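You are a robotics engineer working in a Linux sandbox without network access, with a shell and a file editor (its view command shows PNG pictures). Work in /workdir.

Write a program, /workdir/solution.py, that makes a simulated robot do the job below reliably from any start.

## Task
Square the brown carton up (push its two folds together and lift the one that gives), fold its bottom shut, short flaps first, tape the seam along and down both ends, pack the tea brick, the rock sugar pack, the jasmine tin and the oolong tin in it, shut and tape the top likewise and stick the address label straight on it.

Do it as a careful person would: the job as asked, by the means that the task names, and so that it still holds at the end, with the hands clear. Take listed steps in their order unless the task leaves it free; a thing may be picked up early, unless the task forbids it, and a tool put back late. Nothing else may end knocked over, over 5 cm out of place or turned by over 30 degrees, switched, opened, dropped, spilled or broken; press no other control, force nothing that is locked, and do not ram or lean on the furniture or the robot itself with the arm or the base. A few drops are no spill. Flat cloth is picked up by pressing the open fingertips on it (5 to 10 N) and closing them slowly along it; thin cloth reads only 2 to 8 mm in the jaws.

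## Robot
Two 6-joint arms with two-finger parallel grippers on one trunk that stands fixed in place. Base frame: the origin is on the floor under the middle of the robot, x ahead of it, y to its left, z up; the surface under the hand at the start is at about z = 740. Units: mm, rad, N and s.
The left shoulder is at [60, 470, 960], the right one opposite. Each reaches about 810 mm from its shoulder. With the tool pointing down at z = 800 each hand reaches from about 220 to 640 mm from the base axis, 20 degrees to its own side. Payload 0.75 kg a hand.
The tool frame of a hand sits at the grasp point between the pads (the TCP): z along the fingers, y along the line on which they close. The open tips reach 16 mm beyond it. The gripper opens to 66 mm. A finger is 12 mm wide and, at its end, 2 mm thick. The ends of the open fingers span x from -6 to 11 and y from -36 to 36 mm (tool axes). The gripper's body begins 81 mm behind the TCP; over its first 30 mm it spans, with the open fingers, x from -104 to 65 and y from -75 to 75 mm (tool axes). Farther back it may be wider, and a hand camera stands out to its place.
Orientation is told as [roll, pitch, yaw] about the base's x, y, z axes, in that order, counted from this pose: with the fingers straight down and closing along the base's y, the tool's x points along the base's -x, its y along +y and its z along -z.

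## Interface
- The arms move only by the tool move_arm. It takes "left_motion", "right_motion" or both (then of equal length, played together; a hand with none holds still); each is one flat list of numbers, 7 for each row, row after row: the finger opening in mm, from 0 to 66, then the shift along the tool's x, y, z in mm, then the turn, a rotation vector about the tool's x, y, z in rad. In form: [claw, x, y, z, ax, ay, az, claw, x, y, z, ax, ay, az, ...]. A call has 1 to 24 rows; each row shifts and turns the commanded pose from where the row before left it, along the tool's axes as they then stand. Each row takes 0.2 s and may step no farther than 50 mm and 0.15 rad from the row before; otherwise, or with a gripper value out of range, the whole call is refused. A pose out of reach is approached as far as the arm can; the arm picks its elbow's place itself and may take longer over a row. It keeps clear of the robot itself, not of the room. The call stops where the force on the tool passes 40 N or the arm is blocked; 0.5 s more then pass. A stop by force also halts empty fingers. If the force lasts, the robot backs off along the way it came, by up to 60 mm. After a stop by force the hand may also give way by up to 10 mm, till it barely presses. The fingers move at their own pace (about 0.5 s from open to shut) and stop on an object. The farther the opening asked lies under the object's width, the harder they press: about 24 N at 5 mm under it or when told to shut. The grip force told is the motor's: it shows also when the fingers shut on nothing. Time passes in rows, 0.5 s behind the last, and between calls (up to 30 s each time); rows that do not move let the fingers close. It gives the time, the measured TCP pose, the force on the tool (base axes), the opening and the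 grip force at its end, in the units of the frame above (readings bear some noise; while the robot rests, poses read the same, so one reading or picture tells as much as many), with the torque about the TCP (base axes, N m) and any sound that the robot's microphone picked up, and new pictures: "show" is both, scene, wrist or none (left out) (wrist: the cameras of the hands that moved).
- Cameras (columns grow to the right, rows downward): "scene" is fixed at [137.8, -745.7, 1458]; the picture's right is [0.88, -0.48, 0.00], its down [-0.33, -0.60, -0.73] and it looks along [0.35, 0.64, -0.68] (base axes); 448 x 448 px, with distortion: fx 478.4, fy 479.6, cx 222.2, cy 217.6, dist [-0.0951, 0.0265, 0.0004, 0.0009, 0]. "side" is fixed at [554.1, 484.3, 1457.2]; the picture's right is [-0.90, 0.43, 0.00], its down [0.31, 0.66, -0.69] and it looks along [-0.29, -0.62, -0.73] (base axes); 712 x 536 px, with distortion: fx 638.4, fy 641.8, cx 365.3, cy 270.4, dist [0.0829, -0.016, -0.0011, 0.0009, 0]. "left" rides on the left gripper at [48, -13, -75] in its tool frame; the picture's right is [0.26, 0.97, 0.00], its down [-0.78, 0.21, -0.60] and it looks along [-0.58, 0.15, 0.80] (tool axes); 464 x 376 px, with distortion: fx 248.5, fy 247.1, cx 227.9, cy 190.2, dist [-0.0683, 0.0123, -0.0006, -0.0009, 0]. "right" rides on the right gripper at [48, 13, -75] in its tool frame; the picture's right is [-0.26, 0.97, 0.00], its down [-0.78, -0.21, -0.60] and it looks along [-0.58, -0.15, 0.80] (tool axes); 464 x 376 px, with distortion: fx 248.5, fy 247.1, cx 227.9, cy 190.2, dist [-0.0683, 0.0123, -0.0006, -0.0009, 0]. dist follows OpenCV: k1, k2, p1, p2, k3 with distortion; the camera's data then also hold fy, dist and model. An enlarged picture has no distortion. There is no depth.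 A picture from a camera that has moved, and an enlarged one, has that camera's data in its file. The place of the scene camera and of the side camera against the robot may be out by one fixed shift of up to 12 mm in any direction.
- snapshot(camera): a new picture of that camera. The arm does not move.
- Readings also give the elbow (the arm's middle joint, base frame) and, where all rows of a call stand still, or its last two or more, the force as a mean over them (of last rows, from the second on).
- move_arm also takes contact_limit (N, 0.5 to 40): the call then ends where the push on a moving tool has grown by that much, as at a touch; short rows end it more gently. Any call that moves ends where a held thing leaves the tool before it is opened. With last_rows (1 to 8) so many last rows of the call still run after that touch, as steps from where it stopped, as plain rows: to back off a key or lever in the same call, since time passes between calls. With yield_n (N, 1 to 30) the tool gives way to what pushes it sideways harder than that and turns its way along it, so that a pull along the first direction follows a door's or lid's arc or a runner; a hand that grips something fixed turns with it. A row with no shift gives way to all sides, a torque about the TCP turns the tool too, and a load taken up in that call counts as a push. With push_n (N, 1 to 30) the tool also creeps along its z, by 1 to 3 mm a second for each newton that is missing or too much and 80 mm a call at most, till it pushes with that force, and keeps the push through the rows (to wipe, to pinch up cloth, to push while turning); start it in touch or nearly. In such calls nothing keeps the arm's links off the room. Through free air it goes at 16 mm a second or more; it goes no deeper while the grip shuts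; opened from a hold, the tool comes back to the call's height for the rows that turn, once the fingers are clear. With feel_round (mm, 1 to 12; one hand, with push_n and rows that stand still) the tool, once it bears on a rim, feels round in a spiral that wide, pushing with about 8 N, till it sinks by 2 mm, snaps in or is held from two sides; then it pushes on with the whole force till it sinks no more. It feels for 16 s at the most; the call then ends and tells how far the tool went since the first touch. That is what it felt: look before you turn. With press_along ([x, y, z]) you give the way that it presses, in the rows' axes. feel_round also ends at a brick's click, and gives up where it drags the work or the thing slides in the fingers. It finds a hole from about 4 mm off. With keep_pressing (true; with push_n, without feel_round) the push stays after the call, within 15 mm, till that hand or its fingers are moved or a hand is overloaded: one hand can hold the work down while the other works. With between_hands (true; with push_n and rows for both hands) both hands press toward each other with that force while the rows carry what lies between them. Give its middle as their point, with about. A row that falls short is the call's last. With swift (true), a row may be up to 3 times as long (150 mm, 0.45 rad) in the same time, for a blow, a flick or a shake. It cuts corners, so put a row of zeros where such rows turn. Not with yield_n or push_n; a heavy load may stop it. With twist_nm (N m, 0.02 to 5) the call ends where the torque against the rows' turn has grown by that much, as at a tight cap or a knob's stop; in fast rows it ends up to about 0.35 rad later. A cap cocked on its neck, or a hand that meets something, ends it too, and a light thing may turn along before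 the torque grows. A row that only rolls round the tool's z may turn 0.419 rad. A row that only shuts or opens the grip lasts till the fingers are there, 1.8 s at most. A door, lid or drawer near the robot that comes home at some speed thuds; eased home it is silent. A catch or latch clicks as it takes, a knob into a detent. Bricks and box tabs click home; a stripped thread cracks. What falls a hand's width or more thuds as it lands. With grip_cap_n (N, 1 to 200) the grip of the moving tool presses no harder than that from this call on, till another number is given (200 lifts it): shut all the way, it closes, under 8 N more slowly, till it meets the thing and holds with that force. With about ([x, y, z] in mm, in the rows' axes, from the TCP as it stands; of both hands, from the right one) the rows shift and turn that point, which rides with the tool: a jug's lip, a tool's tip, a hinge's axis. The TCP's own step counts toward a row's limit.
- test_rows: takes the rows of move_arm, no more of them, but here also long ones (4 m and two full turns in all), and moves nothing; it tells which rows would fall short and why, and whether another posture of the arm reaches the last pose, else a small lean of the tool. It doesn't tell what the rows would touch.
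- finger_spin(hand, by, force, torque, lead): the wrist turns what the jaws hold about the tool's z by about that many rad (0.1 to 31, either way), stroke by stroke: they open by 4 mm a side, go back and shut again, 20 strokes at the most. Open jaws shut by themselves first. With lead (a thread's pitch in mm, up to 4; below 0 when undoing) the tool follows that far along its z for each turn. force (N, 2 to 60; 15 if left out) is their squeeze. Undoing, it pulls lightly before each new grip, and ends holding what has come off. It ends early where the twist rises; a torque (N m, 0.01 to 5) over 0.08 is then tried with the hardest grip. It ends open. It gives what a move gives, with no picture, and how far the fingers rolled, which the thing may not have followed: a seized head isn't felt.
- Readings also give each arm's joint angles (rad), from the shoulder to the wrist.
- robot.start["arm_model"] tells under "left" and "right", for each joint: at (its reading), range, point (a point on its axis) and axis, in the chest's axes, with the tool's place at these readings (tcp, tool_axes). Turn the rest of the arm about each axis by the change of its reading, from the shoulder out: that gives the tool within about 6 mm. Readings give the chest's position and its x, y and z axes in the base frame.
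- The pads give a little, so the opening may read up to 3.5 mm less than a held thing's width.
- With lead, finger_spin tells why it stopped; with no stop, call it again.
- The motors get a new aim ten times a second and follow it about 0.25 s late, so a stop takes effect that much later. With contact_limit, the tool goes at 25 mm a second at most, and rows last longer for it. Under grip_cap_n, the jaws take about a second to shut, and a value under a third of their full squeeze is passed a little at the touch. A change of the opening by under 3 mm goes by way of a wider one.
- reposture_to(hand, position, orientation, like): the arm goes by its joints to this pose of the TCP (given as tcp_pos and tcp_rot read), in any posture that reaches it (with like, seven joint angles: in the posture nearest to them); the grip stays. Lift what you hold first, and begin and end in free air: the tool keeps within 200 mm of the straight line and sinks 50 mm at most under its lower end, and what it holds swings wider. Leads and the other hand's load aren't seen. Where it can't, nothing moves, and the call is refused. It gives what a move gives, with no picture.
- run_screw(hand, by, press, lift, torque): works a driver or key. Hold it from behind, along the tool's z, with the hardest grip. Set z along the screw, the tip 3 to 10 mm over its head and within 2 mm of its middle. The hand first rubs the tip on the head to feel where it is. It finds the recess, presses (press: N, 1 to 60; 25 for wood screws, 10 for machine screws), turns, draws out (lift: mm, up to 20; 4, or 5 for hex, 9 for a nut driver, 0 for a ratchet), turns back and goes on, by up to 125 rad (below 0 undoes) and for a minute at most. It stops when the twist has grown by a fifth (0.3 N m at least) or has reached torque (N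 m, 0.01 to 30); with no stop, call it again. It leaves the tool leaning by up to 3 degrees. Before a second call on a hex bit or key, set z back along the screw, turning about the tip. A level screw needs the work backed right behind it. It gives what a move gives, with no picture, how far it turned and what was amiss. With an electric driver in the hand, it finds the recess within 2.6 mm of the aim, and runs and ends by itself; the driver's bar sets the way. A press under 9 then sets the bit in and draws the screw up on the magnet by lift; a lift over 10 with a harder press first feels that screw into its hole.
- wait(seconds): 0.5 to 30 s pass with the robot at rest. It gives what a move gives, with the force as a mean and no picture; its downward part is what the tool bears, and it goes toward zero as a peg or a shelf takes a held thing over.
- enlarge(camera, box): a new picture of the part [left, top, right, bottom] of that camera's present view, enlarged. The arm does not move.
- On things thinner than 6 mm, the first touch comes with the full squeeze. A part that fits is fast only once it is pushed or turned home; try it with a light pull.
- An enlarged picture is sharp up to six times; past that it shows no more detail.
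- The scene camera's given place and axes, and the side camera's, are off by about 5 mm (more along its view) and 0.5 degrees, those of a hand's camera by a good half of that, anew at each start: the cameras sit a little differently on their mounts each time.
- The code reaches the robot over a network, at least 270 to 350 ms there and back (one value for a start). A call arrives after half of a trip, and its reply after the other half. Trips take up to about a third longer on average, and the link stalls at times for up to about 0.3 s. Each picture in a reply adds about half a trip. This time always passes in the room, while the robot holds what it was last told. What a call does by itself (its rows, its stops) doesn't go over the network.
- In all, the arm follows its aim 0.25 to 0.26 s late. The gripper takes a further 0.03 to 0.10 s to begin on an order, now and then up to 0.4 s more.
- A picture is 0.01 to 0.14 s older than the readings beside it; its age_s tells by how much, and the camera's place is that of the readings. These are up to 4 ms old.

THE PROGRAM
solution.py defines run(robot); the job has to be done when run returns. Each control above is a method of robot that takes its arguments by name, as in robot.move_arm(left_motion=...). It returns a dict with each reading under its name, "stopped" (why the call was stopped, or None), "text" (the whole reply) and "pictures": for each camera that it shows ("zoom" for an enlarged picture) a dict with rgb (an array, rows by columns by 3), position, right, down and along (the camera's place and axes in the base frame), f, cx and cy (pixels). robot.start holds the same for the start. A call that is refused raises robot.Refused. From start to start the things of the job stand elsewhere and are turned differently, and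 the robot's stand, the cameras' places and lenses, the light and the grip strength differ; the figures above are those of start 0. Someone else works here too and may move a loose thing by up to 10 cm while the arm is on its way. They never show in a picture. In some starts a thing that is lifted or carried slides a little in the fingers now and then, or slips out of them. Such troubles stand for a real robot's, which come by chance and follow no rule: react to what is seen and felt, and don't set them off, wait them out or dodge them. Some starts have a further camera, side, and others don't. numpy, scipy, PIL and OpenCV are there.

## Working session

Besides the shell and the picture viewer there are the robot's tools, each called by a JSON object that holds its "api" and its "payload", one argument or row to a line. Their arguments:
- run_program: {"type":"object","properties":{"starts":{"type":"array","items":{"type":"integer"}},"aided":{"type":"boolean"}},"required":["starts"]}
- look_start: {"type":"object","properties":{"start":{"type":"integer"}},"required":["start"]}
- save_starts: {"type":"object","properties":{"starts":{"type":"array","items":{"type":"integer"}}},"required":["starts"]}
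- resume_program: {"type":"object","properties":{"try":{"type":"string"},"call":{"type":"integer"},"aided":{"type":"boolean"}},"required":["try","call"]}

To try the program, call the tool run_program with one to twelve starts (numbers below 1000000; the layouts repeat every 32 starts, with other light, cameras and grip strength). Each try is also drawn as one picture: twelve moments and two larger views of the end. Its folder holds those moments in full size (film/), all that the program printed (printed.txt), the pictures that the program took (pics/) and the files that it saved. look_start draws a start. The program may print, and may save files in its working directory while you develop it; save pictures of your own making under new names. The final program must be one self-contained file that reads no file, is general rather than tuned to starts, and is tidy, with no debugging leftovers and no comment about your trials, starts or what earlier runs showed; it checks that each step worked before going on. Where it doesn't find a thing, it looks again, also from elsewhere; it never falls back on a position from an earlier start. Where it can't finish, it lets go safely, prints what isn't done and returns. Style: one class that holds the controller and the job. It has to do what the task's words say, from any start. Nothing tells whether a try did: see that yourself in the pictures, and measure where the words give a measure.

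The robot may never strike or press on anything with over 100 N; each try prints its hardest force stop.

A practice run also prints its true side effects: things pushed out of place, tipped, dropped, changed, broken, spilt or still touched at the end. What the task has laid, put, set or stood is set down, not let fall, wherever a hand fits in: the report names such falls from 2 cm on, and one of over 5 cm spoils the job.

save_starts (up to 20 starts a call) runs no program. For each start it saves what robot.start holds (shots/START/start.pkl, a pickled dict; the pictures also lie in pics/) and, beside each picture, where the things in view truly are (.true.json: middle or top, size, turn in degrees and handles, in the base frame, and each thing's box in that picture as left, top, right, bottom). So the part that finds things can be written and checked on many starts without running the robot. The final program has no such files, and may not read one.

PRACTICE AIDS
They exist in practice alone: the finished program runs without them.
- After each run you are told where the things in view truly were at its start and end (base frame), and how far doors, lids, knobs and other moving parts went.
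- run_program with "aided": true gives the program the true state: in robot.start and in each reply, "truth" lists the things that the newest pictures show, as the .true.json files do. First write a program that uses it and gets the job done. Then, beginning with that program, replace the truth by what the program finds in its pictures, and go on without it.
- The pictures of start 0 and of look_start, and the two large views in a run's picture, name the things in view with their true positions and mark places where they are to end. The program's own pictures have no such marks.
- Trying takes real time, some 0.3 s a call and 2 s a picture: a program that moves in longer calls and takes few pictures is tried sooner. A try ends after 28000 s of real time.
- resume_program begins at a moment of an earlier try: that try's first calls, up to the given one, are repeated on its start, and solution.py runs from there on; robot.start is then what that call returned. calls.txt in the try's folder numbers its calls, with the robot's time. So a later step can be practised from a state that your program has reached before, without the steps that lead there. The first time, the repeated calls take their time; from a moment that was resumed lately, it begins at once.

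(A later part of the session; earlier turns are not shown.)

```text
truly, parts that move: brown carton left bottom flap turns from 90 (shut) to 0 (open) degrees: 0 at the start, 0 to 113 on the way, 90 at the end; brown carton front bottom flap turns from 90 (shut) to 0 (open) degrees: 0 at the start, -1.4 to 90.3 on the way, 90.1 at the end; brown carton back bottom flap turns from 90 (shut) to 0 (open) degrees: 0 at the start, -3.5 to 90.3 on the way, 90.3 at the end; brown carton left wall turns from 90 (shut) to 0 (open) degrees: 2 at the start, 2 to 135 on the way, 89.8 at the end; brown carton right bottom flap turns from 90 (shut) to 0 (open) degrees: -0 at the start, -0 to 107 on the way, 90 at the end; brown carton back wall turns from 90 (shut) to 0 (open) degrees: 178 at the start, 45 to 178 on the way, 90.2 at the end; brown carton right wall turns from 90 (shut) to 0 (open) degrees: 2 at the start, 2 to 135 on the way, 89.8 at the end; brown carton left top flap turns from 90 (shut) to 0 (open) degrees: 0 at the start, 0 to 0 on the way, 0 at the end
done 237 calls, cpu 59

start 1: the program ran to its end; ended at 601 s after 234 calls; force stops 0; side effects: none; picture: runs/106_start1/film.png
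truly, at the start (base frame, mm): brown carton middle [474.0, -174.0, 742.0], turned -78.0 degrees; tea brick middle [422.0, 230.0, 753.0], turned -153.0 degrees; brown carton inside top [431.0, -184.0, 823.0], turned -78.0 degrees; rock sugar pack middle [436.0, 127.0, 758.0], turned 81.0 degrees; jasmine tin middle [324.0, 6.0, 760.0], turned 132.0 degrees; oolong tin middle [342.0, 131.0, 760.0], turned -93.0 degrees; address label middle [539.0, 207.0, 815.0], turned -60.0 degrees; label feeder middle [568.0, 223.0, 777.0], turned -60.0 degrees; brown carton left bottom flap middle [382.0, -163.0, 748.0], turned to 0.0 degrees (shut 90.0, open 0.0); brown carton front bottom flap middle [385.0, -194.0, 742.0], turned to 0.0 degrees (shut 90.0, open 0.0); brown carton left wall middle [468.0, -145.0, 748.0], turned to 2.0 degrees (shut 90.0, open 0.0); brown carton back bottom flap middle [418.0, -350.0, 751.0], turned to 0.0 degrees (shut 90.0, open 0.0); brown carton back wall middle [508.0, -331.0, 751.0], turned to 178.0 degrees (shut 90.0, open 0.0); brown carton right bottom flap middle [429.0, -378.0, 745.0], turned to -0.0 degrees (shut 90.0, open 0.0); brown carton left top flap middle [553.0, -127.0, 748.0], turned to 0.0 degrees (shut 90.0, open 0.0); brown carton front top flap middle [563.0, -155.0, 742.0], turned to 0.0 degrees (shut 90.0, open 0.0)
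truly, at the end (base frame, mm): brown carton middle [329.0, -198.0, 871.0], turned -69.0 degrees; tea brick middle [422.0, 230.0, 753.0], turned -153.0 degrees; brown carton inside top [406.0, -169.0, 916.0], turned -69.0 degrees; rock sugar pack middle [436.0, 127.0, 758.0], turned 81.0 degrees; jasmine tin middle [325.0, 11.0, 760.0], turned 133.0 degrees; oolong tin middle [342.0, 131.0, 760.0], turned -93.0 degrees; address label middle [539.0, 207.0, 815.0], turned -60.0 degrees; brown carton right bottom flap middle [431.0, -236.0, 918.0], turned to 90.0 degrees (shut 90.0, open 0.0); brown carton front bottom flap middle [367.0, -184.0, 922.0], turned to 90.2 degrees (shut 90.0, open 0.0); brown carton right wall middle [445.0, -274.0, 871.0], turned to 90.0 degrees (shut 90.0, open 0.0); brown carton left bottom flap middle [381.0, -102.0, 918.0], turned to 90.0 degrees (shut 90.0, open 0.0); brown carton left wall middle [366.0, -64.0, 871.0], turned to 90.0 degrees (shut 90.0, open 0.0); brown carton back bottom flap middle [444.0, -154.0, 922.0], turned to 90.3 degrees (shut 90.0, open 0.0); brown carton front top flap middle [329.0, -198.0, 780.0], turned to 0.2 degrees (shut 90.0, open 0.0); brown carton right top flap middle [445.0, -274.0, 784.0], turned to 0.0 degrees (shut 90.0, open 0.0); brown carton left top flap middle [366.0, -64.0, 784.0], turned to 0.0 degrees (shut 90.0, open 0.0)
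truly, parts that move: brown carton left bottom flap turns from 90 (shut) to 0 (open) degrees: 0 at the start, 0 to 118.7 on the way, 90 at the end; brown carton front bottom flap turns from 90 (shut) to 0 (open) degrees: 0 at the start, -1.5 to 90.3 on the way, 90.2 at the end; brown carton left wall turns from 90 (shut) to 0 (open) degrees: 2 at the start, 2 to 135 on the way, 90 at the end; brown carton back bottom flap turns from 90 (shut) to 0 (open) degrees: 0 at the start, -1.8 to 90.3 on the way, 90.3 at the end; brown carton back wall turns from 90 (shut) to 0 (open) degrees: 178 at the start, 45 to 178 on the way, 90 at the end; brown carton right bottom flap turns from 90 (shut) to 0 (open) degrees: -0 at the start, -0 to 105.5 on the way, 90 at the end; brown carton left top flap turns from 90 (shut) to 0 (open) degrees: 0 at the start, 0 to 0 on the way, 0 at the end; brown carton front top flap turns from 90 (shut) to 0 (open) degrees: 0 at the start, 0 to 5.4 on the way, 0.2 at the end
done 234 calls, cpu 56

start 31: the program ran to its end; ended at 733 s after 295 calls; force stops 0; side effects: none; picture: runs/106_start31/film.png
truly, at the start (base frame, mm): brown carton middle [397.0, -85.0, 742.0], turned -62.0 degrees; tea brick middle [373.0, 152.0, 753.0], turned -99.0 degrees; brown carton inside top [358.0, -106.0, 823.0], turned -62.0 degrees; rock sugar pack middle [497.0, 162.0, 758.0], turned -101.0 degrees; jasmine tin middle [252.0, 99.0, 760.0], turned 135.0 degrees; oolong tin middle [350.0, 276.0, 760.0], turned 19.0 degrees; address label middle [617.0, 237.0, 815.0], turned -69.0 degrees; brown carton left bottom flap middle [306.0, -99.0, 748.0], turned to 0.0 degrees (shut 90.0, open 0.0); brown carton front bottom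 flap middle [317.0, -127.0, 742.0], turned to 0.0 degrees (shut 90.0, open 0.0); brown carton left wall middle [383.0, -58.0, 748.0], turned to 2.0 degrees (shut 90.0, open 0.0); brown carton back bottom flap middle [391.0, -269.0, 751.0], turned to 0.0 degrees (shut 90.0, open 0.0); brown carton back wall middle [472.0, -226.0, 751.0], turned to 178.0 degrees (shut 90.0, open 0.0); brown carton left top flap middle [461.0, -18.0, 748.0], turned to 0.0 degrees (shut 90.0, open 0.0); brown carton front top flap middle [478.0, -42.0, 742.0], turned to 0.0 degrees (shut 90.0, open 0.0); brown carton right bottom flap middle [408.0, -294.0, 745.0], turned to -0.0 degrees (shut 90.0, open 0.0); brown carton back top flap middle [553.0, -184.0, 751.0], turned to 0.0 degrees (shut 90.0, open 0.0)
truly, at the end (base frame, mm): brown carton middle [281.0, -87.0, 871.0], turned -69.0 degrees; tea brick middle [373.0, 152.0, 753.0], turned -99.0 degrees; brown carton inside top [357.0, -58.0, 916.0], turned -69.0 degrees; rock sugar pack middle [497.0, 162.0, 758.0], turned -101.0 degrees; jasmine tin middle [252.0, 99.0, 760.0], turned 135.0 degrees; oolong tin middle [350.0, 276.0, 760.0], turned 19.0 degrees; address label middle [617.0, 237.0, 815.0], turned -69.0 degrees; brown carton left bottom flap middle [332.0, 9.0, 918.0], turned to 90.0 degrees (shut 90.0, open 0.0); brown carton left wall middle [318.0, 47.0, 871.0], turned to 90.0 degrees (shut 90.0, open 0.0); brown carton back bottom flap middle [396.0, -43.0, 922.0], turned to 90.3 degrees (shut 90.0, open 0.0); brown carton front bottom flap middle [319.0, -72.0, 922.0], turned to 90.1 degrees (shut 90.0, open 0.0); brown carton back wall middle [434.0, -29.0, 871.0], turned to 90.0 degrees (shut 90.0, open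 0.0); brown carton right bottom flap middle [382.0, -125.0, 918.0], turned to 90.0 degrees (shut 90.0, open 0.0); brown carton left top flap middle [318.0, 47.0, 784.0], turned to 0.0 degrees (shut 90.0, open 0.0); brown carton right wall middle [397.0, -163.0, 871.0], turned to 90.0 degrees (shut 90.0, open 0.0); brown carton back top flap middle [433.0, -29.0, 780.0], turned to 1.4 degrees (shut 90.0, open 0.0)
truly, parts that move: brown carton left bottom flap turns from 90 (shut) to 0 (open) degrees: 0 at the start, 0 to 115.4 on the way, 90 at the end; brown carton front bottom flap turns from 90 (shut) to 0 (open) degrees: 0 at the start, 0 to 90.3 on the way, 90.1 at the end; brown carton left wall turns from 90 (shut) to 0 (open) degrees: 2 at the start, 2 to 135 on the way, 90 at the end; brown carton back bottom flap turns from 90 (shut) to 0 (open) degrees: 0 at the start, -2.5 to 90.3 on the way, 90.3 at the end; brown carton back wall turns from 90 (shut) to 0 (open) degrees: 178 at the start, 45 to 178 on the way, 90 at the end; brown carton left top flap turns from 90 (shut) to 0 (open) degrees: 0 at the start, 0 to 0 on the way, 0 at the end; brown carton front top flap turns from 90 (shut) to 0 (open) degrees: 0 at the start, 0 to 5.5 on the way, 1.6 at the end; brown carton right bottom flap turns from 90 (shut) to 0 (open) degrees: -0 at the start, -0 to 104.6 on the way, 90 at the end
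248 Once more, as the arm stopped: stopped in row 4 (right hand): the held thing left the tool; the commanded pose is now the measured one.
done 295 calls, cpu 65

start 5: the program ran to its end; ended at 615 s after 269 calls; force stops 0; side effects: none; picture: runs/106_start5/film.png
truly, at the start (base frame, mm): brown carton middle [463.0, -113.0, 742.0], turned -91.0 degrees; tea brick middle [404.0, 112.0, 753.0], turned 110.0 degrees; brown carton inside top [418.0, -113.0, 823.0], turned -91.0 degrees; rock sugar pack middle [493.0, 223.0, 758.0], turned -88.0 degrees; jasmine tin middle [306.0, 56.0, 760.0], turned 52.0 degrees; oolong tin middle [340.0, 227.0, 760.0], turned 83.0 degrees; address label middle [585.0, 110.0, 815.0], turned -83.0 degrees; brown carton left bottom flap middle [376.0, -82.0, 748.0], turned to 0.0 degrees (shut 90.0, open 0.0); brown carton front bottom flap middle [372.0, -112.0, 742.0], turned to 0.0 degrees (shut 90.0, open 0.0); brown carton back bottom flap middle [370.0, -272.0, 751.0], turned to 0.0 degrees (shut 90.0, open 0.0); brown carton left wall middle [463.0, -83.0, 748.0], turned to 2.0 degrees (shut 90.0, open 0.0); brown carton right bottom flap middle [374.0, -302.0, 745.0], turned to -0.0 degrees (shut 90.0, open 0.0); brown carton back wall middle [462.0, -273.0, 751.0], turned to 178.0 degrees (shut 90.0, open 0.0); brown carton right wall middle [461.0, -303.0, 745.0], turned to 2.0 degrees (shut 90.0, open 0.0); brown carton left top flap middle [551.0, -84.0, 748.0], turned to 0.0 degrees (shut 90.0, open 0.0); brown carton front top flap middle [554.0, -114.0, 742.0], turned to 0.0 degrees (shut 90.0, open 0.0)
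truly, at the end (base frame, mm): brown carton middle [322.0, -190.0, 871.0], turned -70.0 degrees; tea brick middle [404.0, 112.0, 753.0], turned 110.0 degrees; brown carton inside top [399.0, -162.0, 916.0], turned -70.0 degrees; rock sugar pack middle [493.0, 223.0, 758.0], turned -88.0 degrees; jasmine tin middle [302.0, 58.0, 760.0], turned 52.0 degrees; oolong tin middle [340.0, 227.0, 760.0], turned 83.0 degrees; address label middle [585.0, 110.0, 815.0], turned -83.0 degrees; red tape gun middle [436.0, -746.0, 769.0], turned 52.0 degrees; brown carton left bottom flap middle [374.0, -95.0, 920.0], turned to 87.3 degrees (shut 90.0, open 0.0); brown carton left wall middle [361.0, -57.0, 871.0], turned to 89.9 degrees (shut 90.0, open 0.0); brown carton back bottom flap middle [445.0, -145.0, 947.0], turned to 52.3 degrees (shut 90.0, open 0.0); brown carton front bottom flap middle [352.0, -179.0, 947.0], turned to 52.3 degrees (shut 90.0, open 0.0); brown carton left top flap middle [361.0, -57.0, 784.0], turned to 0.0 degrees (shut 90.0, open 0.0); brown carton back wall middle [476.0, -134.0, 871.0], turned to 90.1 degrees (shut 90.0, open 0.0); brown carton right bottom flap middle [423.0, -229.0, 920.0], turned to 87.3 degrees (shut 90.0, open 0.0); label feeder middle [618.0, 114.0, 777.0], turned -83.0 degrees
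truly, parts that move: brown carton left bottom flap turns from 90 (shut) to 0 (open) degrees: 0 at the start, 0 to 117 on the way, 87.3 at the end; brown carton front bottom flap turns from 90 (shut) to 0 (open) degrees: 0 at the start, 0 to 90.3 on the way, 52.3 at the end; brown carton back bottom flap turns from 90 (shut) to 0 (open) degrees: 0 at the start, -3 to 90.3 on the way, 52.3 at the end; brown carton left wall turns from 90 (shut) to 0 (open) degrees: 2 at the start, 2 to 135 on the way, 89.9 at the end; brown carton right bottom flap turns from 90 (shut) to 0 (open) degrees: -0 at the start, -0 to 103.1 on the way, 87.3 at the end; brown carton back wall turns from 90 (shut) to 0 (open) degrees: 178 at the start, 45 to 178 on the way, 90.1 at the end; brown carton right wall turns from 90 (shut) to 0 (open) degrees: 2 at the start, 2 to 135 on the way, 89.9 at the end; brown carton left top flap turns from 90 (shut) to 0 (open) degrees: 0 at the start, 0 to 0 on the way, 0 at the end
done 190 calls, cpu 52
216 !! fell 9 (array([ 436., -746.,  769.]), 52.0, 0) [[392.0, -830.0, 769.0]] None
231 Once more, as the tape gun has been moved.
242 Once more, as the tape gun has been moved.
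255 Once more, as the tape gun has been moved.
265 !! drop 9 the tape gun has been moved

start 9: the program ran to its end; ended at 556 s after 244 calls; force stops 0; side effects: none; picture: runs/106_start9/film.png
truly, at the start (base frame, mm): brown carton middle [501.0, -147.0, 742.0], turned -89.0 degrees; tea brick middle [439.0, 146.0, 753.0], turned 173.0 degrees; brown carton inside top [457.0, -148.0, 823.0], turned -89.0 degrees; rock sugar pack middle [330.0, 125.0, 758.0], turned 40.0 degrees; jasmine tin middle [383.0, 19.0, 760.0], turned -51.0 degrees; oolong tin middle [582.0, 240.0, 760.0], turned 167.0 degrees; address label middle [620.0, 72.0, 815.0], turned -78.0 degrees; brown carton left bottom flap middle [413.0, -119.0, 748.0], turned to 0.0 degrees (shut 90.0, open 0.0); brown carton front bottom flap middle [410.0, -149.0, 742.0], turned to 0.0 degrees (shut 90.0, open 0.0); brown carton left wall middle [501.0, -117.0, 748.0], turned to 2.0 degrees (shut 90.0, open 0.0); brown carton back bottom flap middle [413.0, -309.0, 751.0], turned to 0.0 degrees (shut 90.0, open 0.0); brown carton back wall middle [505.0, -307.0, 751.0], turned to 178.0 degrees (shut 90.0, open 0.0); brown carton right bottom flap middle [418.0, -339.0, 745.0], turned to -0.0 degrees (shut 90.0, open 0.0); brown carton left top flap middle [588.0, -115.0, 748.0], turned to 0.0 degrees (shut 90.0, open 0.0); brown carton front top flap middle [593.0, -145.0, 742.0], turned to 0.0 degrees (shut 90.0, open 0.0); brown carton right wall middle [505.0, -337.0, 745.0], turned to 2.0 degrees (shut 90.0, open 0.0)
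truly, at the end (base frame, mm): brown carton middle [327.0, -195.0, 871.0], turned -71.0 degrees; tea brick middle [439.0, 146.0, 753.0], turned 173.0 degrees; brown carton inside top [404.0, -168.0, 916.0], turned -71.0 degrees; rock sugar pack middle [330.0, 125.0, 758.0], turned 40.0 degrees; jasmine tin middle [383.0, 19.0, 760.0], turned -51.0 degrees; oolong tin middle [582.0, 240.0, 760.0], turned 167.0 degrees; address label middle [620.0, 72.0, 815.0], turned -78.0 degrees; red tape gun middle [462.0, -733.0, 789.0], turned 72.0 degrees; brown carton left bottom flap middle [381.0, -101.0, 920.0], turned to 87.3 degrees (shut 90.0, open 0.0); brown carton left wall middle [368.0, -63.0, 871.0], turned to 89.9 degrees (shut 90.0, open 0.0); brown carton back bottom flap middle [451.0, -152.0, 947.0], turned to 52.4 degrees (shut 90.0, open 0.0); brown carton front bottom flap middle [357.0, -184.0, 947.0], turned to 52.4 degrees (shut 90.0, open 0.0); brown carton left top flap middle [368.0, -63.0, 784.0], turned to 0.0 degrees (shut 90.0, open 0.0); brown carton back wall middle [482.0, -142.0, 871.0], turned to 90.1 degrees (shut 90.0, open 0.0); brown carton right bottom flap middle [427.0, -236.0, 920.0], turned to 87.3 degrees (shut 90.0, open 0.0)
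truly, parts that move: brown carton left bottom flap turns from 90 (shut) to 0 (open) degrees: 0 at the start, 0 to 118.4 on the way, 87.3 at the end; brown carton front bottom flap turns from 90 (shut) to 0 (open) degrees: 0 at the start, 0 to 90.3 on the way, 52.4 at the end; brown carton left wall turns from 90 (shut) to 0 (open) degrees: 2 at the start, 2 to 135 on the way, 89.9 at the end; brown carton back bottom flap turns from 90 (shut) to 0 (open) degrees: 0 at the start, -2.8 to 90.2 on the way, 52.4 at the end; brown carton back wall turns from 90 (shut) to 0 (open) degrees: 178 at the start, 45 to 178 on the way, 90.1 at the end; brown carton right bottom flap turns from 90 (shut) to 0 (open) degrees: -0 at the start, -0 to 106.8 on the way, 87.3 at the end; brown carton left top flap turns from 90 (shut) to 0 (open) degrees: 0 at the start, 0 to 0 on the way, 0 at the end; brown carton front top flap turns from 90 (shut) to 0 (open) degrees: 0 at the start, 0 to 5 on the way, 1.7 at the end
done 153 calls, cpu 40
180 !! fell 12 (array([ 458., -739.,  789.]), 70.0, 90) [[426.0, -827.0, 772.0]] None
194 Once more, as the tape gun has been moved.
211 Once more, as the tape gun has been moved.
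226 Once more, as the tape gun has been moved.
240 !! drop 12 the tape gun has been moved

start 7: the program ran to its end; ended at 857 s after 385 calls; force stops 1, the hardest at 44 N; side effects: none; picture: runs/106_start7/film.png
truly, at the start (base frame, mm): brown carton middle [420.0, -190.0, 742.0], turned -90.0 degrees; tea brick middle [449.0, 41.0, 753.0], turned 155.0 degrees; brown carton inside top [375.0, -190.0, 823.0], turned -90.0 degrees; rock sugar pack middle [527.0, 179.0, 758.0], turned -177.0 degrees; jasmine tin middle [410.0, 151.0, 760.0], turned 84.0 degrees; oolong tin middle [618.0, -65.0, 760.0], turned -180.0 degrees; address label middle [583.0, 60.0, 815.0], turned -90.0 degrees; brown carton front bottom flap middle [329.0, -190.0, 742.0], turned to 0.0 degrees (shut 90.0, open 0.0); brown carton left bottom flap middle [333.0, -160.0, 748.0], turned to 0.0 degrees (shut 90.0, open 0.0); brown carton back bottom flap middle [329.0, -350.0, 751.0], turned to 0.0 degrees (shut 90.0, open 0.0); brown carton left wall middle [420.0, -160.0, 748.0], turned to 2.0 degrees (shut 90.0, open 0.0); brown carton back wall middle [420.0, -350.0, 751.0], turned to 178.0 degrees (shut 90.0, open 0.0); brown carton right bottom flap middle [333.0, -380.0, 745.0], turned to -0.0 degrees (shut 90.0, open 0.0); brown carton right wall middle [420.0, -380.0, 745.0], turned to 2.0 degrees (shut 90.0, open 0.0); brown carton left top flap middle [507.0, -160.0, 748.0], turned to 0.0 degrees (shut 90.0, open 0.0); brown carton front top flap middle [511.0, -190.0, 742.0], turned to 0.0 degrees (shut 90.0, open 0.0)
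truly, at the end (base frame, mm): brown carton middle [304.0, -163.0, 871.0], turned -77.0 degrees; tea brick middle [449.0, 41.0, 753.0], turned 155.0 degrees; brown carton inside top [383.0, -145.0, 916.0], turned -77.0 degrees; rock sugar pack middle [527.0, 179.0, 758.0], turned -177.0 degrees; jasmine tin middle [410.0, 151.0, 760.0], turned 84.0 degrees; oolong tin middle [299.0, 177.0, 760.0], turned 174.0 degrees; address label middle [583.0, 60.0, 815.0], turned -90.0 degrees; red tape gun middle [417.0, -599.0, 769.0], turned 11.0 degrees; brown carton left bottom flap middle [368.0, -76.0, 920.0], turned to 87.3 degrees (shut 90.0, open 0.0); brown carton left wall middle [359.0, -36.0, 871.0], turned to 89.9 degrees (shut 90.0, open 0.0); brown carton back bottom flap middle [432.0, -134.0, 947.0], turned to 52.0 degrees (shut 90.0, open 0.0); brown carton front bottom flap middle [335.0, -156.0, 947.0], turned to 52.0 degrees (shut 90.0, open 0.0); brown carton left top flap middle [359.0, -36.0, 784.0], turned to 0.0 degrees (shut 90.0, open 0.0); brown carton right wall middle [408.0, -254.0, 871.0], turned to 89.9 degrees (shut 90.0, open 0.0); brown carton back wall middle [463.0, -127.0, 871.0], turned to 90.1 degrees (shut 90.0, open 0.0); brown carton right top flap middle [408.0, -253.0, 784.0], turned to 1.5 degrees (shut 90.0, open 0.0)
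truly, parts that move: brown carton front bottom flap turns from 90 (shut) to 0 (open) degrees: 0 at the start, 0 to 90.3 on the way, 52 at the end; brown carton left bottom flap turns from 90 (shut) to 0 (open) degrees: 0 at the start, 0 to 116.9 on the way, 87.3 at the end; brown carton back bottom flap turns from 90 (shut) to 0 (open) degrees: 0 at the start, -2.8 to 90.3 on the way, 52 at the end; brown carton left wall turns from 90 (shut) to 0 (open) degrees: 2 at the start, 2 to 135 on the way, 89.9 at the end; brown carton back wall turns from 90 (shut) to 0 (open) degrees: 178 at the start, 45 to 178 on the way, 90.1 at the end; brown carton right bottom flap turns from 90 (shut) to 0 (open) degrees: -0 at the start, -0 to 105.3 on the way, 87.3 at the end; brown carton right wall turns from 90 (shut) to 0 (open) degrees: 2 at the start, 2 to 135 on the way, 89.9 at the end; brown carton left top flap turns from 90 (shut) to 0 (open) degrees: 0 at the start, 0 to 0 on the way, 0 at the end
done 172 calls, cpu 45
200 !! fell 19 (array([ 567., -352.,  789.]), 164.0, 90) [[657.0, -377.0, 772.0]] None
239 !! ok 19 (array([ 448., -590.,  769.]), 10.0, 0) [[359.0, -623.0, 769.0]] [ 365.  -624.2   10.3]
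264 !! fell 11 (array([ 418., -735.,  789.]), 80.0, 90) [[402.0, -827.0, 772.0]] None
283 Once more, as the arm stopped: stopped in row 1 (right hand): the force on the tool passed its limit at 44 N (the readings are from after the stop); the commanded pose is now the measured one.
326 !! ok 11 (array([ 447., -590.,  769.]), 10.0, 0) [[358.0, -624.0, 769.0]] [ 365.  -624.2   10.3]
355 !! fell 20 None [[493.0, -464.0, 1156.0]] None
385 !! ok 20 (array([ 417., -599.,  769.]), 11.0, 0) [[329.0, -633.0, 769.0]] [ 365.  -624.2   10.3]

start 20: the program ran to its end; ended at 834 s after 374 calls; force stops 0; side effects: none; picture: runs/106_start20/film.png
truly, at the start (base frame, mm): tea brick middle [459.0, 28.0, 753.0], turned 38.0 degrees; brown carton inside top [494.0, -162.0, 823.0], turned -119.0 degrees; rock sugar pack middle [338.0, 165.0, 758.0], turned -128.0 degrees; jasmine tin middle [342.0, -2.0, 760.0], turned -118.0 degrees; oolong tin middle [432.0, 221.0, 760.0], turned 81.0 degrees; address label middle [606.0, 90.0, 815.0], turned -127.0 degrees; brown carton back bottom flap middle [376.0, -279.0, 751.0], turned to 0.0 degrees (shut 90.0, open 0.0); brown carton front bottom flap middle [453.0, -140.0, 742.0], turned to 0.0 degrees (shut 90.0, open 0.0); brown carton left bottom flap middle [471.0, -115.0, 748.0], turned to 0.0 degrees (shut 90.0, open 0.0); brown carton right bottom flap middle [364.0, -308.0, 745.0], turned to -0.0 degrees (shut 90.0, open 0.0); brown carton back wall middle [456.0, -324.0, 751.0], turned to 178.0 degrees (shut 90.0, open 0.0); brown carton left wall middle [548.0, -157.0, 748.0], turned to 2.0 degrees (shut 90.0, open 0.0); brown carton right wall middle [441.0, -350.0, 745.0], turned to 2.0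 degrees (shut 90.0, open 0.0); brown carton back top flap middle [535.0, -368.0, 751.0], turned to 0.0 degrees (shut 90.0, open 0.0); brown carton front top flap middle [613.0, -228.0, 742.0], turned to 0.0 degrees (shut 90.0, open 0.0); brown carton left top flap middle [624.0, -200.0, 748.0], turned to 0.0 degrees (shut 90.0, open 0.0)
truly, at the end (base frame, mm): brown carton middle [334.0, -228.0, 871.0], turned -67.0 degrees; tea brick middle [459.0, 28.0, 753.0], turned 38.0 degrees; brown carton inside top [409.0, -196.0, 916.0], turned -67.0 degrees; rock sugar pack middle [338.0, 165.0, 758.0], turned -128.0 degrees; jasmine tin middle [345.0, 7.0, 760.0], turned -118.0 degrees; oolong tin middle [432.0, 221.0, 760.0], turned 81.0 degrees; address label middle [606.0, 90.0, 815.0], turned -127.0 degrees; red tape gun middle [507.0, -608.0, 769.0], turned -11.0 degrees; brown carton left bottom flap middle [381.0, -131.0, 920.0], turned to 87.3 degrees (shut 90.0, open 0.0); brown carton right wall middle [453.0, -299.0, 871.0], turned to 89.9 degrees (shut 90.0, open 0.0); brown carton left wall middle [365.0, -93.0, 871.0], turned to 89.9 degrees (shut 90.0, open 0.0); brown carton right bottom flap middle [437.0, -261.0, 920.0], turned to 87.3 degrees (shut 90.0, open 0.0); brown carton right top flap middle [453.0, -299.0, 784.0], turned to 0.0 degrees (shut 90.0, open 0.0); brown carton back bottom flap middle [455.0, -176.0, 947.0], turned to 52.3 degrees (shut 90.0, open 0.0); brown carton front bottom flap middle [363.0, -216.0, 947.0], turned to 52.3 degrees (shut 90.0, open 0.0); brown carton left top flap middle [365.0, -93.0, 784.0], turned to 0.1 degrees (shut 90.0, open 0.0)
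truly, parts that move: brown carton back bottom flap turns from 90 (shut) to 0 (open) degrees: 0 at the start, -3.5 to 90.3 on the way, 52.3 at the end; brown carton front bottom flap turns from 90 (shut) to 0 (open) degrees: 0 at the start, -3.1 to 90.3 on the way, 52.3 at the end; brown carton left bottom flap turns from 90 (shut) to 0 (open) degrees: 0 at the start, 0 to 117.8 on the way, 87.3 at the end; brown carton right bottom flap turns from 90 (shut) to 0 (open) degrees: -0 at the start, -0 to 103.9 on the way, 87.3 at the end; brown carton back wall turns from 90 (shut) to 0 (open) degrees: 178 at the start, 45 to 178 on the way, 90.1 at the end; brown carton left wall turns from 90 (shut) to 0 (open) degrees: 2 at the start, 2 to 135 on the way, 89.9 at the end; brown carton right wall turns from 90 (shut) to 0 (open) degrees: 2 at the start, 2 to 135 on the way, 89.9 at the end; brown carton back top flap turns from 90 (shut) to 0 (open) degrees: 0 at the start, -1.4 to 1.8 on the way, 1.4 at the end
80 Once more, as the fold did not come up.
done 189 calls, cpu 45
219 !! fell 21 (array([ 530., -468.,  884.]), 111.0, 92) [[552.0, -527.0, 955.0]] tape gun
233 !! ok 21 (array([ 550., -592.,  769.]), -9.0, 0) [[455.0, -593.0, 769.0]] [ 415.8 -585.5  348.1]
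254 !! fell 15 (array([ 575., -564.,  827.]), 42.0, 90) [[538.0, -597.0, 908.0]] None
267 Once more, as the tape gun has been moved.
284 Once more, as the tape gun has been moved.
299 Once more, as the tape gun has been moved.
322 !! ok 15 (array([ 506., -599.,  769.]), -10.0, 0) [[411.0, -599.0, 769.0]] [ 415.8 -585.5  348.1]
345 !! fell 13 (array([ 496., -707.,  789.]), 86.0, 90) [[489.0, -800.0, 772.0]] None
374 !! ok 13 (array([ 507., -608.,  769.]), -11.0, 0) [[412.0, -608.0, 769.0]] [ 415.8 -585.5  348.1]

start 28: the program ran to its end; ended at 919 s after 373 calls; force stops 0; side effects: jasmine tin on the floor; picture: runs/106_start28/film.png
truly, at the start (base frame, mm): brown carton middle [505.0, -112.0, 742.0], turned -109.0 degrees; tea brick middle [488.0, 78.0, 753.0], turned -73.0 degrees; brown carton inside top [463.0, -97.0, 823.0], turned -109.0 degrees; rock sugar pack middle [425.0, 253.0, 758.0], turned -55.0 degrees; jasmine tin middle [282.0, 130.0, 760.0], turned 154.0 degrees; oolong tin middle [373.0, 143.0, 760.0], turned -59.0 degrees; address label middle [619.0, 153.0, 815.0], turned -120.0 degrees; brown carton back bottom flap middle [367.0, -233.0, 751.0], turned to 0.0 degrees (shut 90.0, open 0.0); brown carton front bottom flap middle [419.0, -82.0, 742.0], turned to 0.0 degrees (shut 90.0, open 0.0); brown carton left bottom flap middle [432.0, -55.0, 748.0], turned to 0.0 degrees (shut 90.0, open 0.0); brown carton right bottom flap middle [361.0, -263.0, 745.0], turned to -0.0 degrees (shut 90.0, open 0.0); label feeder middle [647.0, 137.0, 777.0], turned -120.0 degrees; brown carton back wall middle [454.0, -263.0, 751.0], turned to 178.0 degrees (shut 90.0, open 0.0); brown carton left wall middle [515.0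, -83.0, 748.0], turned to 2.0 degrees (shut 90.0, open 0.0); brown carton right wall middle [444.0, -292.0, 745.0], turned to 2.0 degrees (shut 90.0, open 0.0); brown carton back top flap middle [540.0, -293.0, 751.0], turned to 0.0 degrees (shut 90.0, open 0.0)
truly, at the end (base frame, mm): brown carton middle [358.0, -283.0, 871.0], turned -65.0 degrees; tea brick middle [490.0, 98.0, 753.0], turned -80.0 degrees; brown carton inside top [432.0, -249.0, 916.0], turned -65.0 degrees; rock sugar pack middle [425.0, 253.0, 758.0], turned -55.0 degrees; oolong tin middle [373.0, 143.0, 760.0], turned -59.0 degrees; address label middle [619.0, 153.0, 815.0], turned -120.0 degrees; brown carton right bottom flap middle [462.0, -313.0, 920.0], turned to 87.2 degrees (shut 90.0, open 0.0); brown carton right wall middle [479.0, -350.0, 871.0], turned to 89.9 degrees (shut 90.0, open 0.0); brown carton back bottom flap middle [477.0, -227.0, 948.0], turned to 51.4 degrees (shut 90.0, open 0.0); brown carton front bottom flap middle [386.0, -270.0, 948.0], turned to 51.3 degrees (shut 90.0, open 0.0); brown carton right top flap middle [479.0, -349.0, 784.0], turned to 1.3 degrees (shut 90.0, open 0.0); brown carton back wall middle [506.0, -214.0, 871.0], turned to 90.1 degrees (shut 90.0, open 0.0); brown carton left bottom flap middle [402.0, -184.0, 920.0], turned to 87.2 degrees (shut 90.0, open 0.0); brown carton back top flap middle [505.0, -214.0, 780.0], turned to 1.2 degrees (shut 90.0, open 0.0); brown carton front top flap middle [359.0, -283.0, 780.0], turned to 1.3 degrees (shut 90.0, open 0.0); brown carton left wall middle [384.0, -147.0, 871.0], turned to 89.9 degrees (shut 90.0, open 0.0)
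truly, parts that move: brown carton back bottom flap turns from 90 (shut) to 0 (open) degrees: 0 at the start, -2.3 to 90.3 on the way, 51.4 at the end; brown carton front bottom flap turns from 90 (shut) to 0 (open) degrees: 0 at the start, -2.5 to 90.3 on the way, 51.3 at the end; brown carton left bottom flap turns from 90 (shut) to 0 (open) degrees: 0 at the start, 0 to 117.7 on the way, 87.2 at the end; brown carton right bottom flap turns from 90 (shut) to 0 (open) degrees: -0 at the start, -0 to 109.1 on the way, 87.2 at the end; brown carton back wall turns from 90 (shut) to 0 (open) degrees: 178 at the start, 45 to 178 on the way, 90.1 at the end; brown carton left wall turns from 90 (shut) to 0 (open) degrees: 2 at the start, 2 to 135 on the way, 89.9 at the end; brown carton right wall turns from 90 (shut) to 0 (open) degrees: 2 at the start, 2 to 135 on the way, 89.9 at the end; brown carton back top flap turns from 90 (shut) to 0 (open) degrees: 0 at the start, -0.9 to 1.3 on the way, 1.2 at the end
done 185 calls, cpu 34
213 !! fell 20 (array([ 593., -416.,  769.]), 105.0, 0) [[635.0, -501.0, 769.0]] None
233 !! ok 20 (array([ 481., -506.,  769.]), 30.0, 0) [[408.0, -568.0, 769.0]] [ 404.4 -567.4   30. ]
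256 !! fell 18 (array([ 523., -513.,  789.]), 126.0, 90) [[578.0, -588.0, 772.0]] None
269 Once more, as the tape gun has been moved.
313 !! ok 18 (array([ 478., -510.,  769.]), 30.0, 0) [[405.0, -571.0, 769.0]] [ 404.4 -567.4   30. ]
341 !! fell 22 (array([310., -58., 827.]), 93.0, 90) [[313.0, -107.0, 908.0]] None
359 Once more, as the tape gun is not to be seen.
374 Traceback (most recent call last):
  File "solution.py", line 2415, in run
    f(robot)
    ~^^^^^^^
  File "solution.py", line 2557, in run
    return drops(robot, plan[s])
  File "solution.py", line 2546, in drops
    j.attempt(j.put_gun_back, tries=4)
    ~~~~~~~~~^^^^^^^^^^^^^^^^^^^^^^^^^
  File "solution.py", line 1006, in attempt
    return step(*arguments)
  File "solution.py", line 1754, i
elf.robot.move_arm(**motions, **options, show=show if first + 24 >= total else 'none')
                   ~~~~~~~~~~~~~~~~~~~^^^^^^^^^^^^^^^^^^^^^^^^^^^^^^^^^^^^^^^^^^^^^^^^^^^^^^^^^^^^^^^^^^^^
  File "solution.py", line 2365, in f
    if time.time() > DEADLINE: raise SystemError('out of real time')
                               ^^^^^^^^^^^^^^^^^^^^^^^^^^^^^^^^^^^^^
SystemError: out of real time
```

```bash
cd /workdir; grep -v "^   \+off\|^    " runs/106_start3/log.txt | sed -n 9,48p | cut -c1-260
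```

```text
[0 call 40 t 143 cpu 34]
==== 1 fetching the far goods
[1 call 40 t 143 cpu 34]
==== 2 squaring the carton up
45 flat [ 470.4 -167.2  -90.1] true [-0.4 -2.8  0.1] change [-90.4 -72.8   0.1] 1.0
49 pressed l F[-5.  8. 18.] lag[-2.  3. -0.] g0 r F[-2. -2. 14.] lag[1. 1. 8.] g0 
[('left', array([385.7, -17. , 749. ]), array([-90.7, -73. ,   0. ]), array([ 0.2, -0.4, -0.9])), ('right', array([ 510.2, -222.3,  749. ]), array([-90.2, -72.7,   0. ]), array([ 0.5,  0.5, -0.7]))]
   JUMP 53 brown carton [-63. -36.   0.] 20
53 dragged l F[-0.  7.  8.] lag[4. 3. 0.] g0 r F[6. 3. 6.] lag[ 3. -1.  8.] g0 
62 flat [ 435.4 -196.6  -68.9] true [-1.8 -3.1 -0.1] change [-55.4  16.6 -27.1] 1.0
67 pressed l F[-3.  8. 15.] lag[-3.  2.  0.] g0 r F[-2. -1. 17.] lag[5. 3. 8.] g0 
[('left', array([302.2, -87.2, 749. ]), array([ 9. , 65.3,  0. ]), array([ 0.2, -0.4, -0.9])), ('right', array([ 492.5, -233.5,  749. ]), array([-78.5,  -5.4,   0. ]), array([ 0.4,  0.5, -0.7]))]
71 dragged l F[ 0. -7. -0.] lag[-4.  3. -8.] g0 r F[ 3.  0. 12.] lag[7. 1. 8.] g0 
80 flat [ 432.6 -190.4  -73.9] true [-0.6 -2.5 -0.1] change [-52.6  10.4 -22.1] 1.0
85 pressed l F[-3.  7. 18.] lag[-0.  2.  0.] g0 r F[-2. -1. 12.] lag[4. 2. 8.] g0 
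[('left', array([309.3, -69.9, 749. ]), array([ 1.8, 47.9,  0. ]), array([ 0.2, -0.4, -0.9])), ('right', array([ 486.3, -232.1,  749. ]), array([-72.3,  -6.8,   0. ]), array([ 0.4,  0.5, -0.7]))]
89 dragged l F[ 3. -8.  4.] lag[-3. -3. -1.] g0 r F[2. 0. 5.] lag[1. 4. 9.] g0 
98 flat [ 430.7 -181.6  -77.6] true [-1.7 -2.3  0.6] change [-50.7  -8.4 -18.4] 1.0
101 pressed l F[-3.  8. 17.] lag[-2.  4.  0.] g0 r F[-2.  0. 16.] lag[6. 4. 8.] g0 
[('left', array([315.4, -53.5, 749. ]), array([-4.3, 21.6,  0. ]), array([ 0.2, -0.4, -0.9])), ('right', array([ 481.6, -226.7,  749. ]), array([-67.6, -22.1,   0. ]), array([ 0.4,  0.5, -0.7]))]
105 dragged l F[ 3. -7.  2.] lag[-3. -1.  0.] g0 r F[ 3.  1. 12.] lag[7. 4. 9.] g0 
114 flat [ 431.6 -180.5  -77. ] true [-1.6 -2.5 -0. ] change [-51.6  -9.5 -19. ] 1.0
119 pressed l F[-4.  7. 18.] lag[-5.  5.  0.] g0 r F[-3. -0. 14.] lag[6. 4. 8.] g0 
[('left', array([315. , -53.4, 749. ]), array([-3.8, 21.5,  0. ]), array([ 0.2, -0.4, -0.9])), ('right', array([ 482.9, -225. ,  749. ]), array([-68.9, -23.8,   0. ]), array([ 0.4,  0.5, -0.7]))]
123 dragged l F[ 2. -7.  2.] lag[-4.  1. -1.] g0 r F[3. 0. 9.] lag[4. 3. 9.] g0 
   touch left -2.6 [-1.7 -1.8 -0.1]
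   touch right -0.5 [-1.7 -1.8 -0.1]
145 met l F[-4.  6. 17.] lag[-2.  3.  0.] g0 r F[ 5. -2. -4.] lag[-5.  2. -3.] g0 
146 push l F[-5. 17.  1.] lag[-0.  3.  1.] g0 r F[  4. -14.  -0.] lag[-5.  2. -3.] g0 
147 lift l F[-5. 15.  0.] lag[0. 3. 1.] g0 r F[  6. -12.  -2.] lag[-6.  3. -3.] g0 
149 40 l F[-4.  5. 13.] lag[-0.  2.  1.] g0 r F[ 2. -5. -1.] lag[-0. -3. -2.] g0 
151 84 l F[2. 0. 2.] lag[4. 5. 1.] g0 r F[-1. -7. 22.] lag[ 3. -5.  1.] g0 
154 137 l F[ 3. -3.  1.] lag[ 1.  3. -1.] g0 r F[ -4. -10.  16.] lag[ 6. -7.  2.] g0 
[2 call 156 t 371 cpu 40]
==== 3 standing it bottom up
163  seen [ 413.2 -101.5   99.    -2.9   -0.6   -1.1    0.     0.6] agree 0.58 true-seen [-0.2 -8. ]
172 set l F[ 0. -2.  0.] lag[-1.  1.  6.] g66 r F[1. 1. 4.] lag[2. 1. 0.] g2 
174 square l F[-3.  7. -0.] lag[-1.  1. -1.] g0 r F[2. 2. 8.] lag[ 3. -0. -1.] g2 
175 back l F[ 3. -5. -1.] lag[ 1. -1. -2.] g0 r F[2. 1. 7.] lag[ 3. -0. -1.] g2 
[3 call 177 t 419 cpu 42]
```

```bash
cd /workdir; for s in 5 9 20; do echo == $s; sed -n '/==== drop/,$p' runs/106_start$s/log.txt | cut -c1-230 | grep -v "^\[" | head -60; done
```

```text
== 5
==== drop 9
193 spot tape gun 3 [ 462. -561.   29.] 0.72 err [ 2. -2.] yaw 1 tilt 0
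201 spot tape gun 3 [ 463. -561.   28.] 0.64 err [ 3. -2.] yaw 0 tilt 0
!! fell 9 (array([ 436., -746.,  769.]), 52.0, 0) [[392.0, -830.0, 769.0]] None
219 spot tape gun 3 [ 577. -666.  190.] 0.56 err [185. 164.] yaw -42 tilt 0 | [ 433. -778.  222.] 0.13 err [41. 52.] yaw -10 tilt 0 | None 0.10 
222 spot tape gun 3 None 0.10  | None 0.10  | None 0.10 
223 spot tape gun 3 [ 575. -656.  194.] 0.46 err [183. 174.] yaw -38 tilt 0 | [ 453. -769.   49.] 0.13 err [61. 61.] yaw -3 tilt 0 | [ 447. -776.  228.] 0.13 err [55. 54.] yaw -4 tilt 0
   fetch [ 575.2 -656.4  193.6] False (np.float64(8.725903315805681), [array([ 461.6, -560.1,   28.7]), 0, 12, 180])
231 spot tape gun 3 None 0.10 
Once more, as the tape gun has been moved.
237 spot tape gun 3 [ 578. -666.  190.] 0.36 err [186. 164.] yaw -42 tilt 0 | [ 489. -704.  219.] 0.13 err [ 97. 126.] yaw -13 tilt 0 | [ 447. -770.  231.] 0.23 err [55. 60.] yaw -1 tilt 0
   fetch [ 578.  -666.2  190. ] False (np.float64(8.725903315805681), [array([ 461.6, -560.1,   28.7]), 0, 12, 180])
242 spot tape gun 3 None 0.10 
Once more, as the tape gun has been moved.
248 spot tape gun 3 [ 445. -769.  232.] 0.23 err [53. 61.] yaw 0 tilt 0 | [ 490. -702.  220.] 0.17 err [ 98. 128.] yaw -12 tilt 0 | [ 456. -760.  231.] 0.17 err [64. 70.] yaw -1 tilt 0
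251 spot tape gun 3 [ 438. -779.  233.] 0.25 err [46. 51.] yaw 1 tilt 0 | [ 455. -718.  232.] 0.13 err [ 63. 112.] yaw -0 tilt 0 | [ 390. -843.  232.] 0.42 err [ -2. -13.] yaw -0 tilt 0
   over [ 389.6 -843.3  231.5] (np.float64(4.999999999999886), [array([ 461.6, -560.1,   28.7]), (500, -600), 0, 180])
255 spot tape gun 3 [ 375. -858.  233.] 0.28 err [-17. -28.] yaw 1 tilt 0
Once more, as the tape gun has been moved.
261 spot tape gun 3 [ 376. -858.  232.] 0.38 err [-16. -28.] yaw -0 tilt 0 | [ 375. -858.  233.] 0.11 err [-17. -28.] yaw 1 tilt 0 | [ 371. -862.  233.] 0.34 err [-21. -32.] yaw 1 tilt 0
   fetch [ 376.  -858.   231.8] False (np.float64(7.686344861717089), [array([ 461.6, -560.1,   28.7]), 0, 12, 0])
265 spot tape gun 3 [ 388. -843.  232.] 0.26 err [ -4. -13.] yaw -0 tilt 0
!! drop 9 the tape gun has been moved
== 9
==== drop 12
156 spot tape gun 3 [ 394. -624.   16.] 0.65 err [-5.  2.] yaw 1 tilt 0
167 spot tape gun 3 [ 393. -624.   15.] 0.66 err [-6.  2.] yaw 0 tilt 0
!! fell 12 (array([ 458., -739.,  789.]), 70.0, 90) [[426.0, -827.0, 772.0]] None
183 spot tape gun 3 None 0.10  | None 0.10  | None 0.10 
184 spot tape gun 3 [ 442. -717.  260.] 0.13 err [ 16. 110.] yaw 10 tilt 90 | [ 441. -721.  246.] 0.21 err [ 15. 106.] yaw -4 tilt 90 | [ 436. -754.  261.] 0.15 err [10. 73.] yaw 11 tilt 90
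187 spot tape gun 3 [ 445. -719.  258.] 0.21 err [ 19. 108.] yaw 8 tilt 90 | None 0.10  | None 0.10 
   fetch [ 444.8 -719.3  257.9] False (np.float64(7.6863448617168615), [array([ 392.8, -621.1,   15.4]), 0, 12, 0])
194 spot tape gun 3 None 0.10 
Once more, as the tape gun has been moved.
200 spot tape gun 3 [ 427. -809.  258.] 0.16 err [-6. 13.] yaw 6 tilt 90 | [ 444. -806.  243.] 0.14 err [11. 16.] yaw -9 tilt 90 | [ 427. -798.  265.] 0.11 err [-6. 24.] yaw 13 tilt 90
203 spot tape gun 3 [ 426. -815.  258.] 0.20 err [-7.  7.] yaw 6 tilt 90 | [ 430. -815.  262.] 0.24 err [-3.  7.] yaw 10 tilt 90 | [ 423. -821.  259.] 0.18 err [-10.   1.] yaw 7 tilt 90
   fetch [ 430.  -815.   262.5] True (np.float64(25.549986276122127), [array([ 374.8, -440.8,  -14. ]), 64, 12, 0])
211 spot tape gun 3 None 0.10 
Once more, as the tape gun has been moved.
218 spot tape gun 3 [ 431. -799.  263.] 0.11 err [-2. 23.] yaw 11 tilt 90 | [ 434. -800.  255.] 0.30 err [ 1. 22.] yaw 3 tilt 90 | [ 425. -813.  254.] 0.18 err [-8.  9.] yaw 2 tilt 90
   fetch [ 433.5 -800.   254.7] True (np.float64(25.549986276122127), [array([ 374.8, -440.8,  -14. ]), 64, 12, 0])
226 spot tape gun 3 None 0.10 
Once more, as the tape gun has been moved.
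233 spot tape gun 3 [ 435. -784.  252.] 0.23 err [ 2. 38.] yaw 0 tilt 90 | [ 432. -808.  253.] 0.31 err [-1. 14.] yaw 1 tilt 90 | [ 428. -807.  252.] 0.18 err [-5. 15.] yaw 0 tilt 90
   fetch [ 431.8 -808.3  252.6] True (np.float64(25.549986276122127), [array([ 374.8, -440.8,  -14. ]), 64, 12, 0])
240 spot tape gun 3 None 0.10 
!! drop 12 the tape gun has been moved
== 20
==== drop 21
192 spot tape gun 3 [ 415. -590.  350.] 0.51 err [-4. -1.] yaw 2 tilt 0
   gun way (np.float64(4.173599950640757), [np.float64(9.799999999999999), 0, (500, -600)])
200 spot tape gun 3 [ 414. -588.  348.] 0.65 err [-5.  1.] yaw 0 tilt 0
205 seat [-5.7  6.7 -3.6 -1.9] 0.81 23.1 28.1
209 seat [5.3 0.4 1.4 0.4] 0.86 21.8 28.5
!! fell 21 (array([ 530., -468.,  884.]), 111.0, 92) [[552.0, -527.0, 955.0]] tape gun
220 seat [ 1.   1.8 12.4 -9.7] 0.42 27.1 28.3
222 seat [14. -0.  0.  0.] 0.43 22.1 27.6
   gun way back (np.float64(3.1791583501754666), [np.float64(9.799999999999999), 0, (500, -600)])
233 spot tape gun 3 [ 450. -593.  351.] 0.48 err [-5. -0.] yaw 0 tilt 0 | [ 452. -597.   -7.] 0.18 err [-3. -4.] yaw 2 tilt 0 | [ 458. -600.   -7.] 0.26 err [ 3. -7.] yaw 2 tilt 0
!! ok 21 (array([ 550., -592.,  769.]), -9.0, 0) [[455.0, -593.0, 769.0]] [ 415.8 -585.5  348.1]
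==== drop 15
236 spot tape gun 3 [ 449. -591.  351.] 0.54 err [-6.  2.] yaw -0 tilt 0
240 spot tape gun 3 [ 449. -593.  350.] 0.60 err [-6. -0.] yaw -1 tilt 0
!! fell 15 (array([ 575., -564.,  827.]), 42.0, 90) [[538.0, -597.0, 908.0]] None
257 spot tape gun 3 None 0.10  | [ 654. -747.  105.] 0.11 err [ 116. -150.] yaw 63 tilt 90 | [ 654. -695.  125.] 0.20 err [116. -98.] yaw 83 tilt 90
260 spot tape gun 3 [ 620. -761.   91.] 0.13 err [  82. -164.] yaw 49 tilt 90 | [ 618. -751.  100.] 0.10 err [  80. -154.] yaw 58 tilt 90 | None 0.10 
   fetch [ 620.  -761.3   91.3] False (np.float64(3.260541991014694), [array([ 415.8, -585.5,  348.1]), 0, -26, 0])
267 spot tape gun 3 None 0.10 
Once more, as the tape gun has been moved.
274 spot tape gun 3 None 0.10  | None 0.10  | None 0.10 
275 spot tape gun 3 None 0.10  | None 0.10  | None 0.10 
276 spot tape gun 3 None 0.10  | [ 547. -552.   10.] 0.10 err [28. 23.] yaw -9 tilt 90 | [ 535. -546.  202.] 0.14 err [16. 29.] yaw 3 tilt 90
279 spot tape gun 3 [ 608. -664.  259.] 0.11 err [ 89. -89.] yaw 60 tilt 90 | [ 607. -675.   90.] 0.10 err [  88. -100.] yaw 71 tilt 90 | None 0.10 
   fetch [ 607.9 -664.3  259. ] False (np.float64(7.6863448617168615), [array([ 415.8, -585.5,  348.1]), 0, 12, 0])
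284 spot tape gun 3 None 0.10 
Once more, as the tape gun has been moved.
291 spot tape gun 3 [ 608. -514.   21.] 0.13 err [89. 61.] yaw 2 tilt 90 | None 0.10  | None 0.10 
294 spot tape gun 3 None 0.10  | None 0.10  | None 0.10 
295 spot tape gun 3 None 0.10  | [ 542. -552.  201.] 0.16 err [23. 23.] yaw 2 tilt 90 | None 0.10 
   fetch [ 542.2 -551.7  200.7] True (np.float64(24.927582886569294), [array([ 406.1, -525.3,  369.1]), 52, 12, 0])
299 spot tape gun 3 [ 390. -640.   11.] 0.18 err [14. -0.] yaw -12 tilt 90
Once more, as the tape gun has been moved.
306 spot tape gun 3 [ 377. -640.    3.] 0.31 err [1. 0.] yaw -20 tilt 90 | [ 375. -638.   23.] 0.58 err [-1.  2.] yaw -0 tilt 90 | [ 378. -637.   22.] 0.16 err [2. 3.] yaw -1 tilt 90
   fetch [ 375.2 -637.8   22.7] True (np.float64(24.927582886569294), [array([ 406.1, -525.3,  369.1]), 52, 12, 180])
310 spot tape gun 3 [ 373. -638.   22.] 0.45 err [-3.  2.] yaw -1 tilt 90
   JUMP 314 red tape gun [45. 43.  0.] -30
319 spot tape gun 3 [ 407. -598.  350.] 0.65 err [-4.  1.] yaw 0 tilt 0 | [ 402. -594.   -6.] 0.25 err [-9.  5.] yaw 4 tilt 0 | [ 444. -607.  -10.] 0.16 err [33. -8.] yaw 0 tilt 0
322 spot tape gun 3 [ 406. -601.  350.] 0.45 err [-5. -2.] yaw -0 tilt 0 | [ 404. -597.  347.] 0.25 err [-7.  2.] yaw -3 tilt 0 | [ 395. -598.  349.] 0.26 err [-16.   1.] yaw -1 tilt 0
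!! ok 15 (array([ 506., -599.,  769.]), -10.0, 0) [[411.0, -599.0, 769.0]] [ 415.8 -585.5  348.1]
==== drop 13
325 spot tape gun 3 [ 405. -600.  -10.] 0.48 err [-6. -1.] yaw -0 tilt 0
332 spot tape gun 3 [ 404. -599.  349.] 0.62 err [-7. -0.] yaw -1 tilt 0
!! fell 13 (array([ 496., -707.,  789.]), 86.0, 90) [[489.0, -800.0, 772.0]] None
348 spot tape gun 3 None 0.10  | [ 486. -796.   87.] 0.25 err [35. -7.] yaw 17 tilt 90 | None 0.10 
351 spot tape gun 3 [ 453. -782.   61.] 0.21 err [2. 7.] yaw -9 tilt 90 | [ 443. -790.   70.] 0.61 err [-8. -1.] yaw -0 tilt 90 | [ 444. -800.   71.] 0.16 err [ -7. -11.] yaw 1 tilt 90
   fetch [ 443.  -789.9   69.6] True (np.float64(24.927582886569294), [array([ 406.1, -525.3,  369.1]), 52, 12, 180])
359 spot tape gun 3 [ 446. -786.   70.] 0.52 err [-5.  3.] yaw -0 tilt 90
371 spot tape gun 3 [ 409. -606.  350.] 0.65 err [-3.  2.] yaw 1 tilt 0 | [ 405. -602.   -5.] 0.21 err [-7.  6.] yaw 6 tilt 0 | [ 445. -615.   -9.] 0.15 err [33. -7.] yaw 2 tilt 0
374 spot tape gun 3 [ 407. -608.  350.] 0.51 err [-5. -0.] yaw 1 tilt 0 | [ 404. -604.  -12.] 0.21 err [-8.  4.] yaw -1 tilt 0 | [ 397. -606.  -11.] 0.25 err [-15.   2.] yaw -0 tilt 0
!! ok 13 (array([ 507., -608.,  769.]), -11.0, 0) [[412.0, -608.0, 769.0]] [ 415.8 -585.5  348.1]
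```

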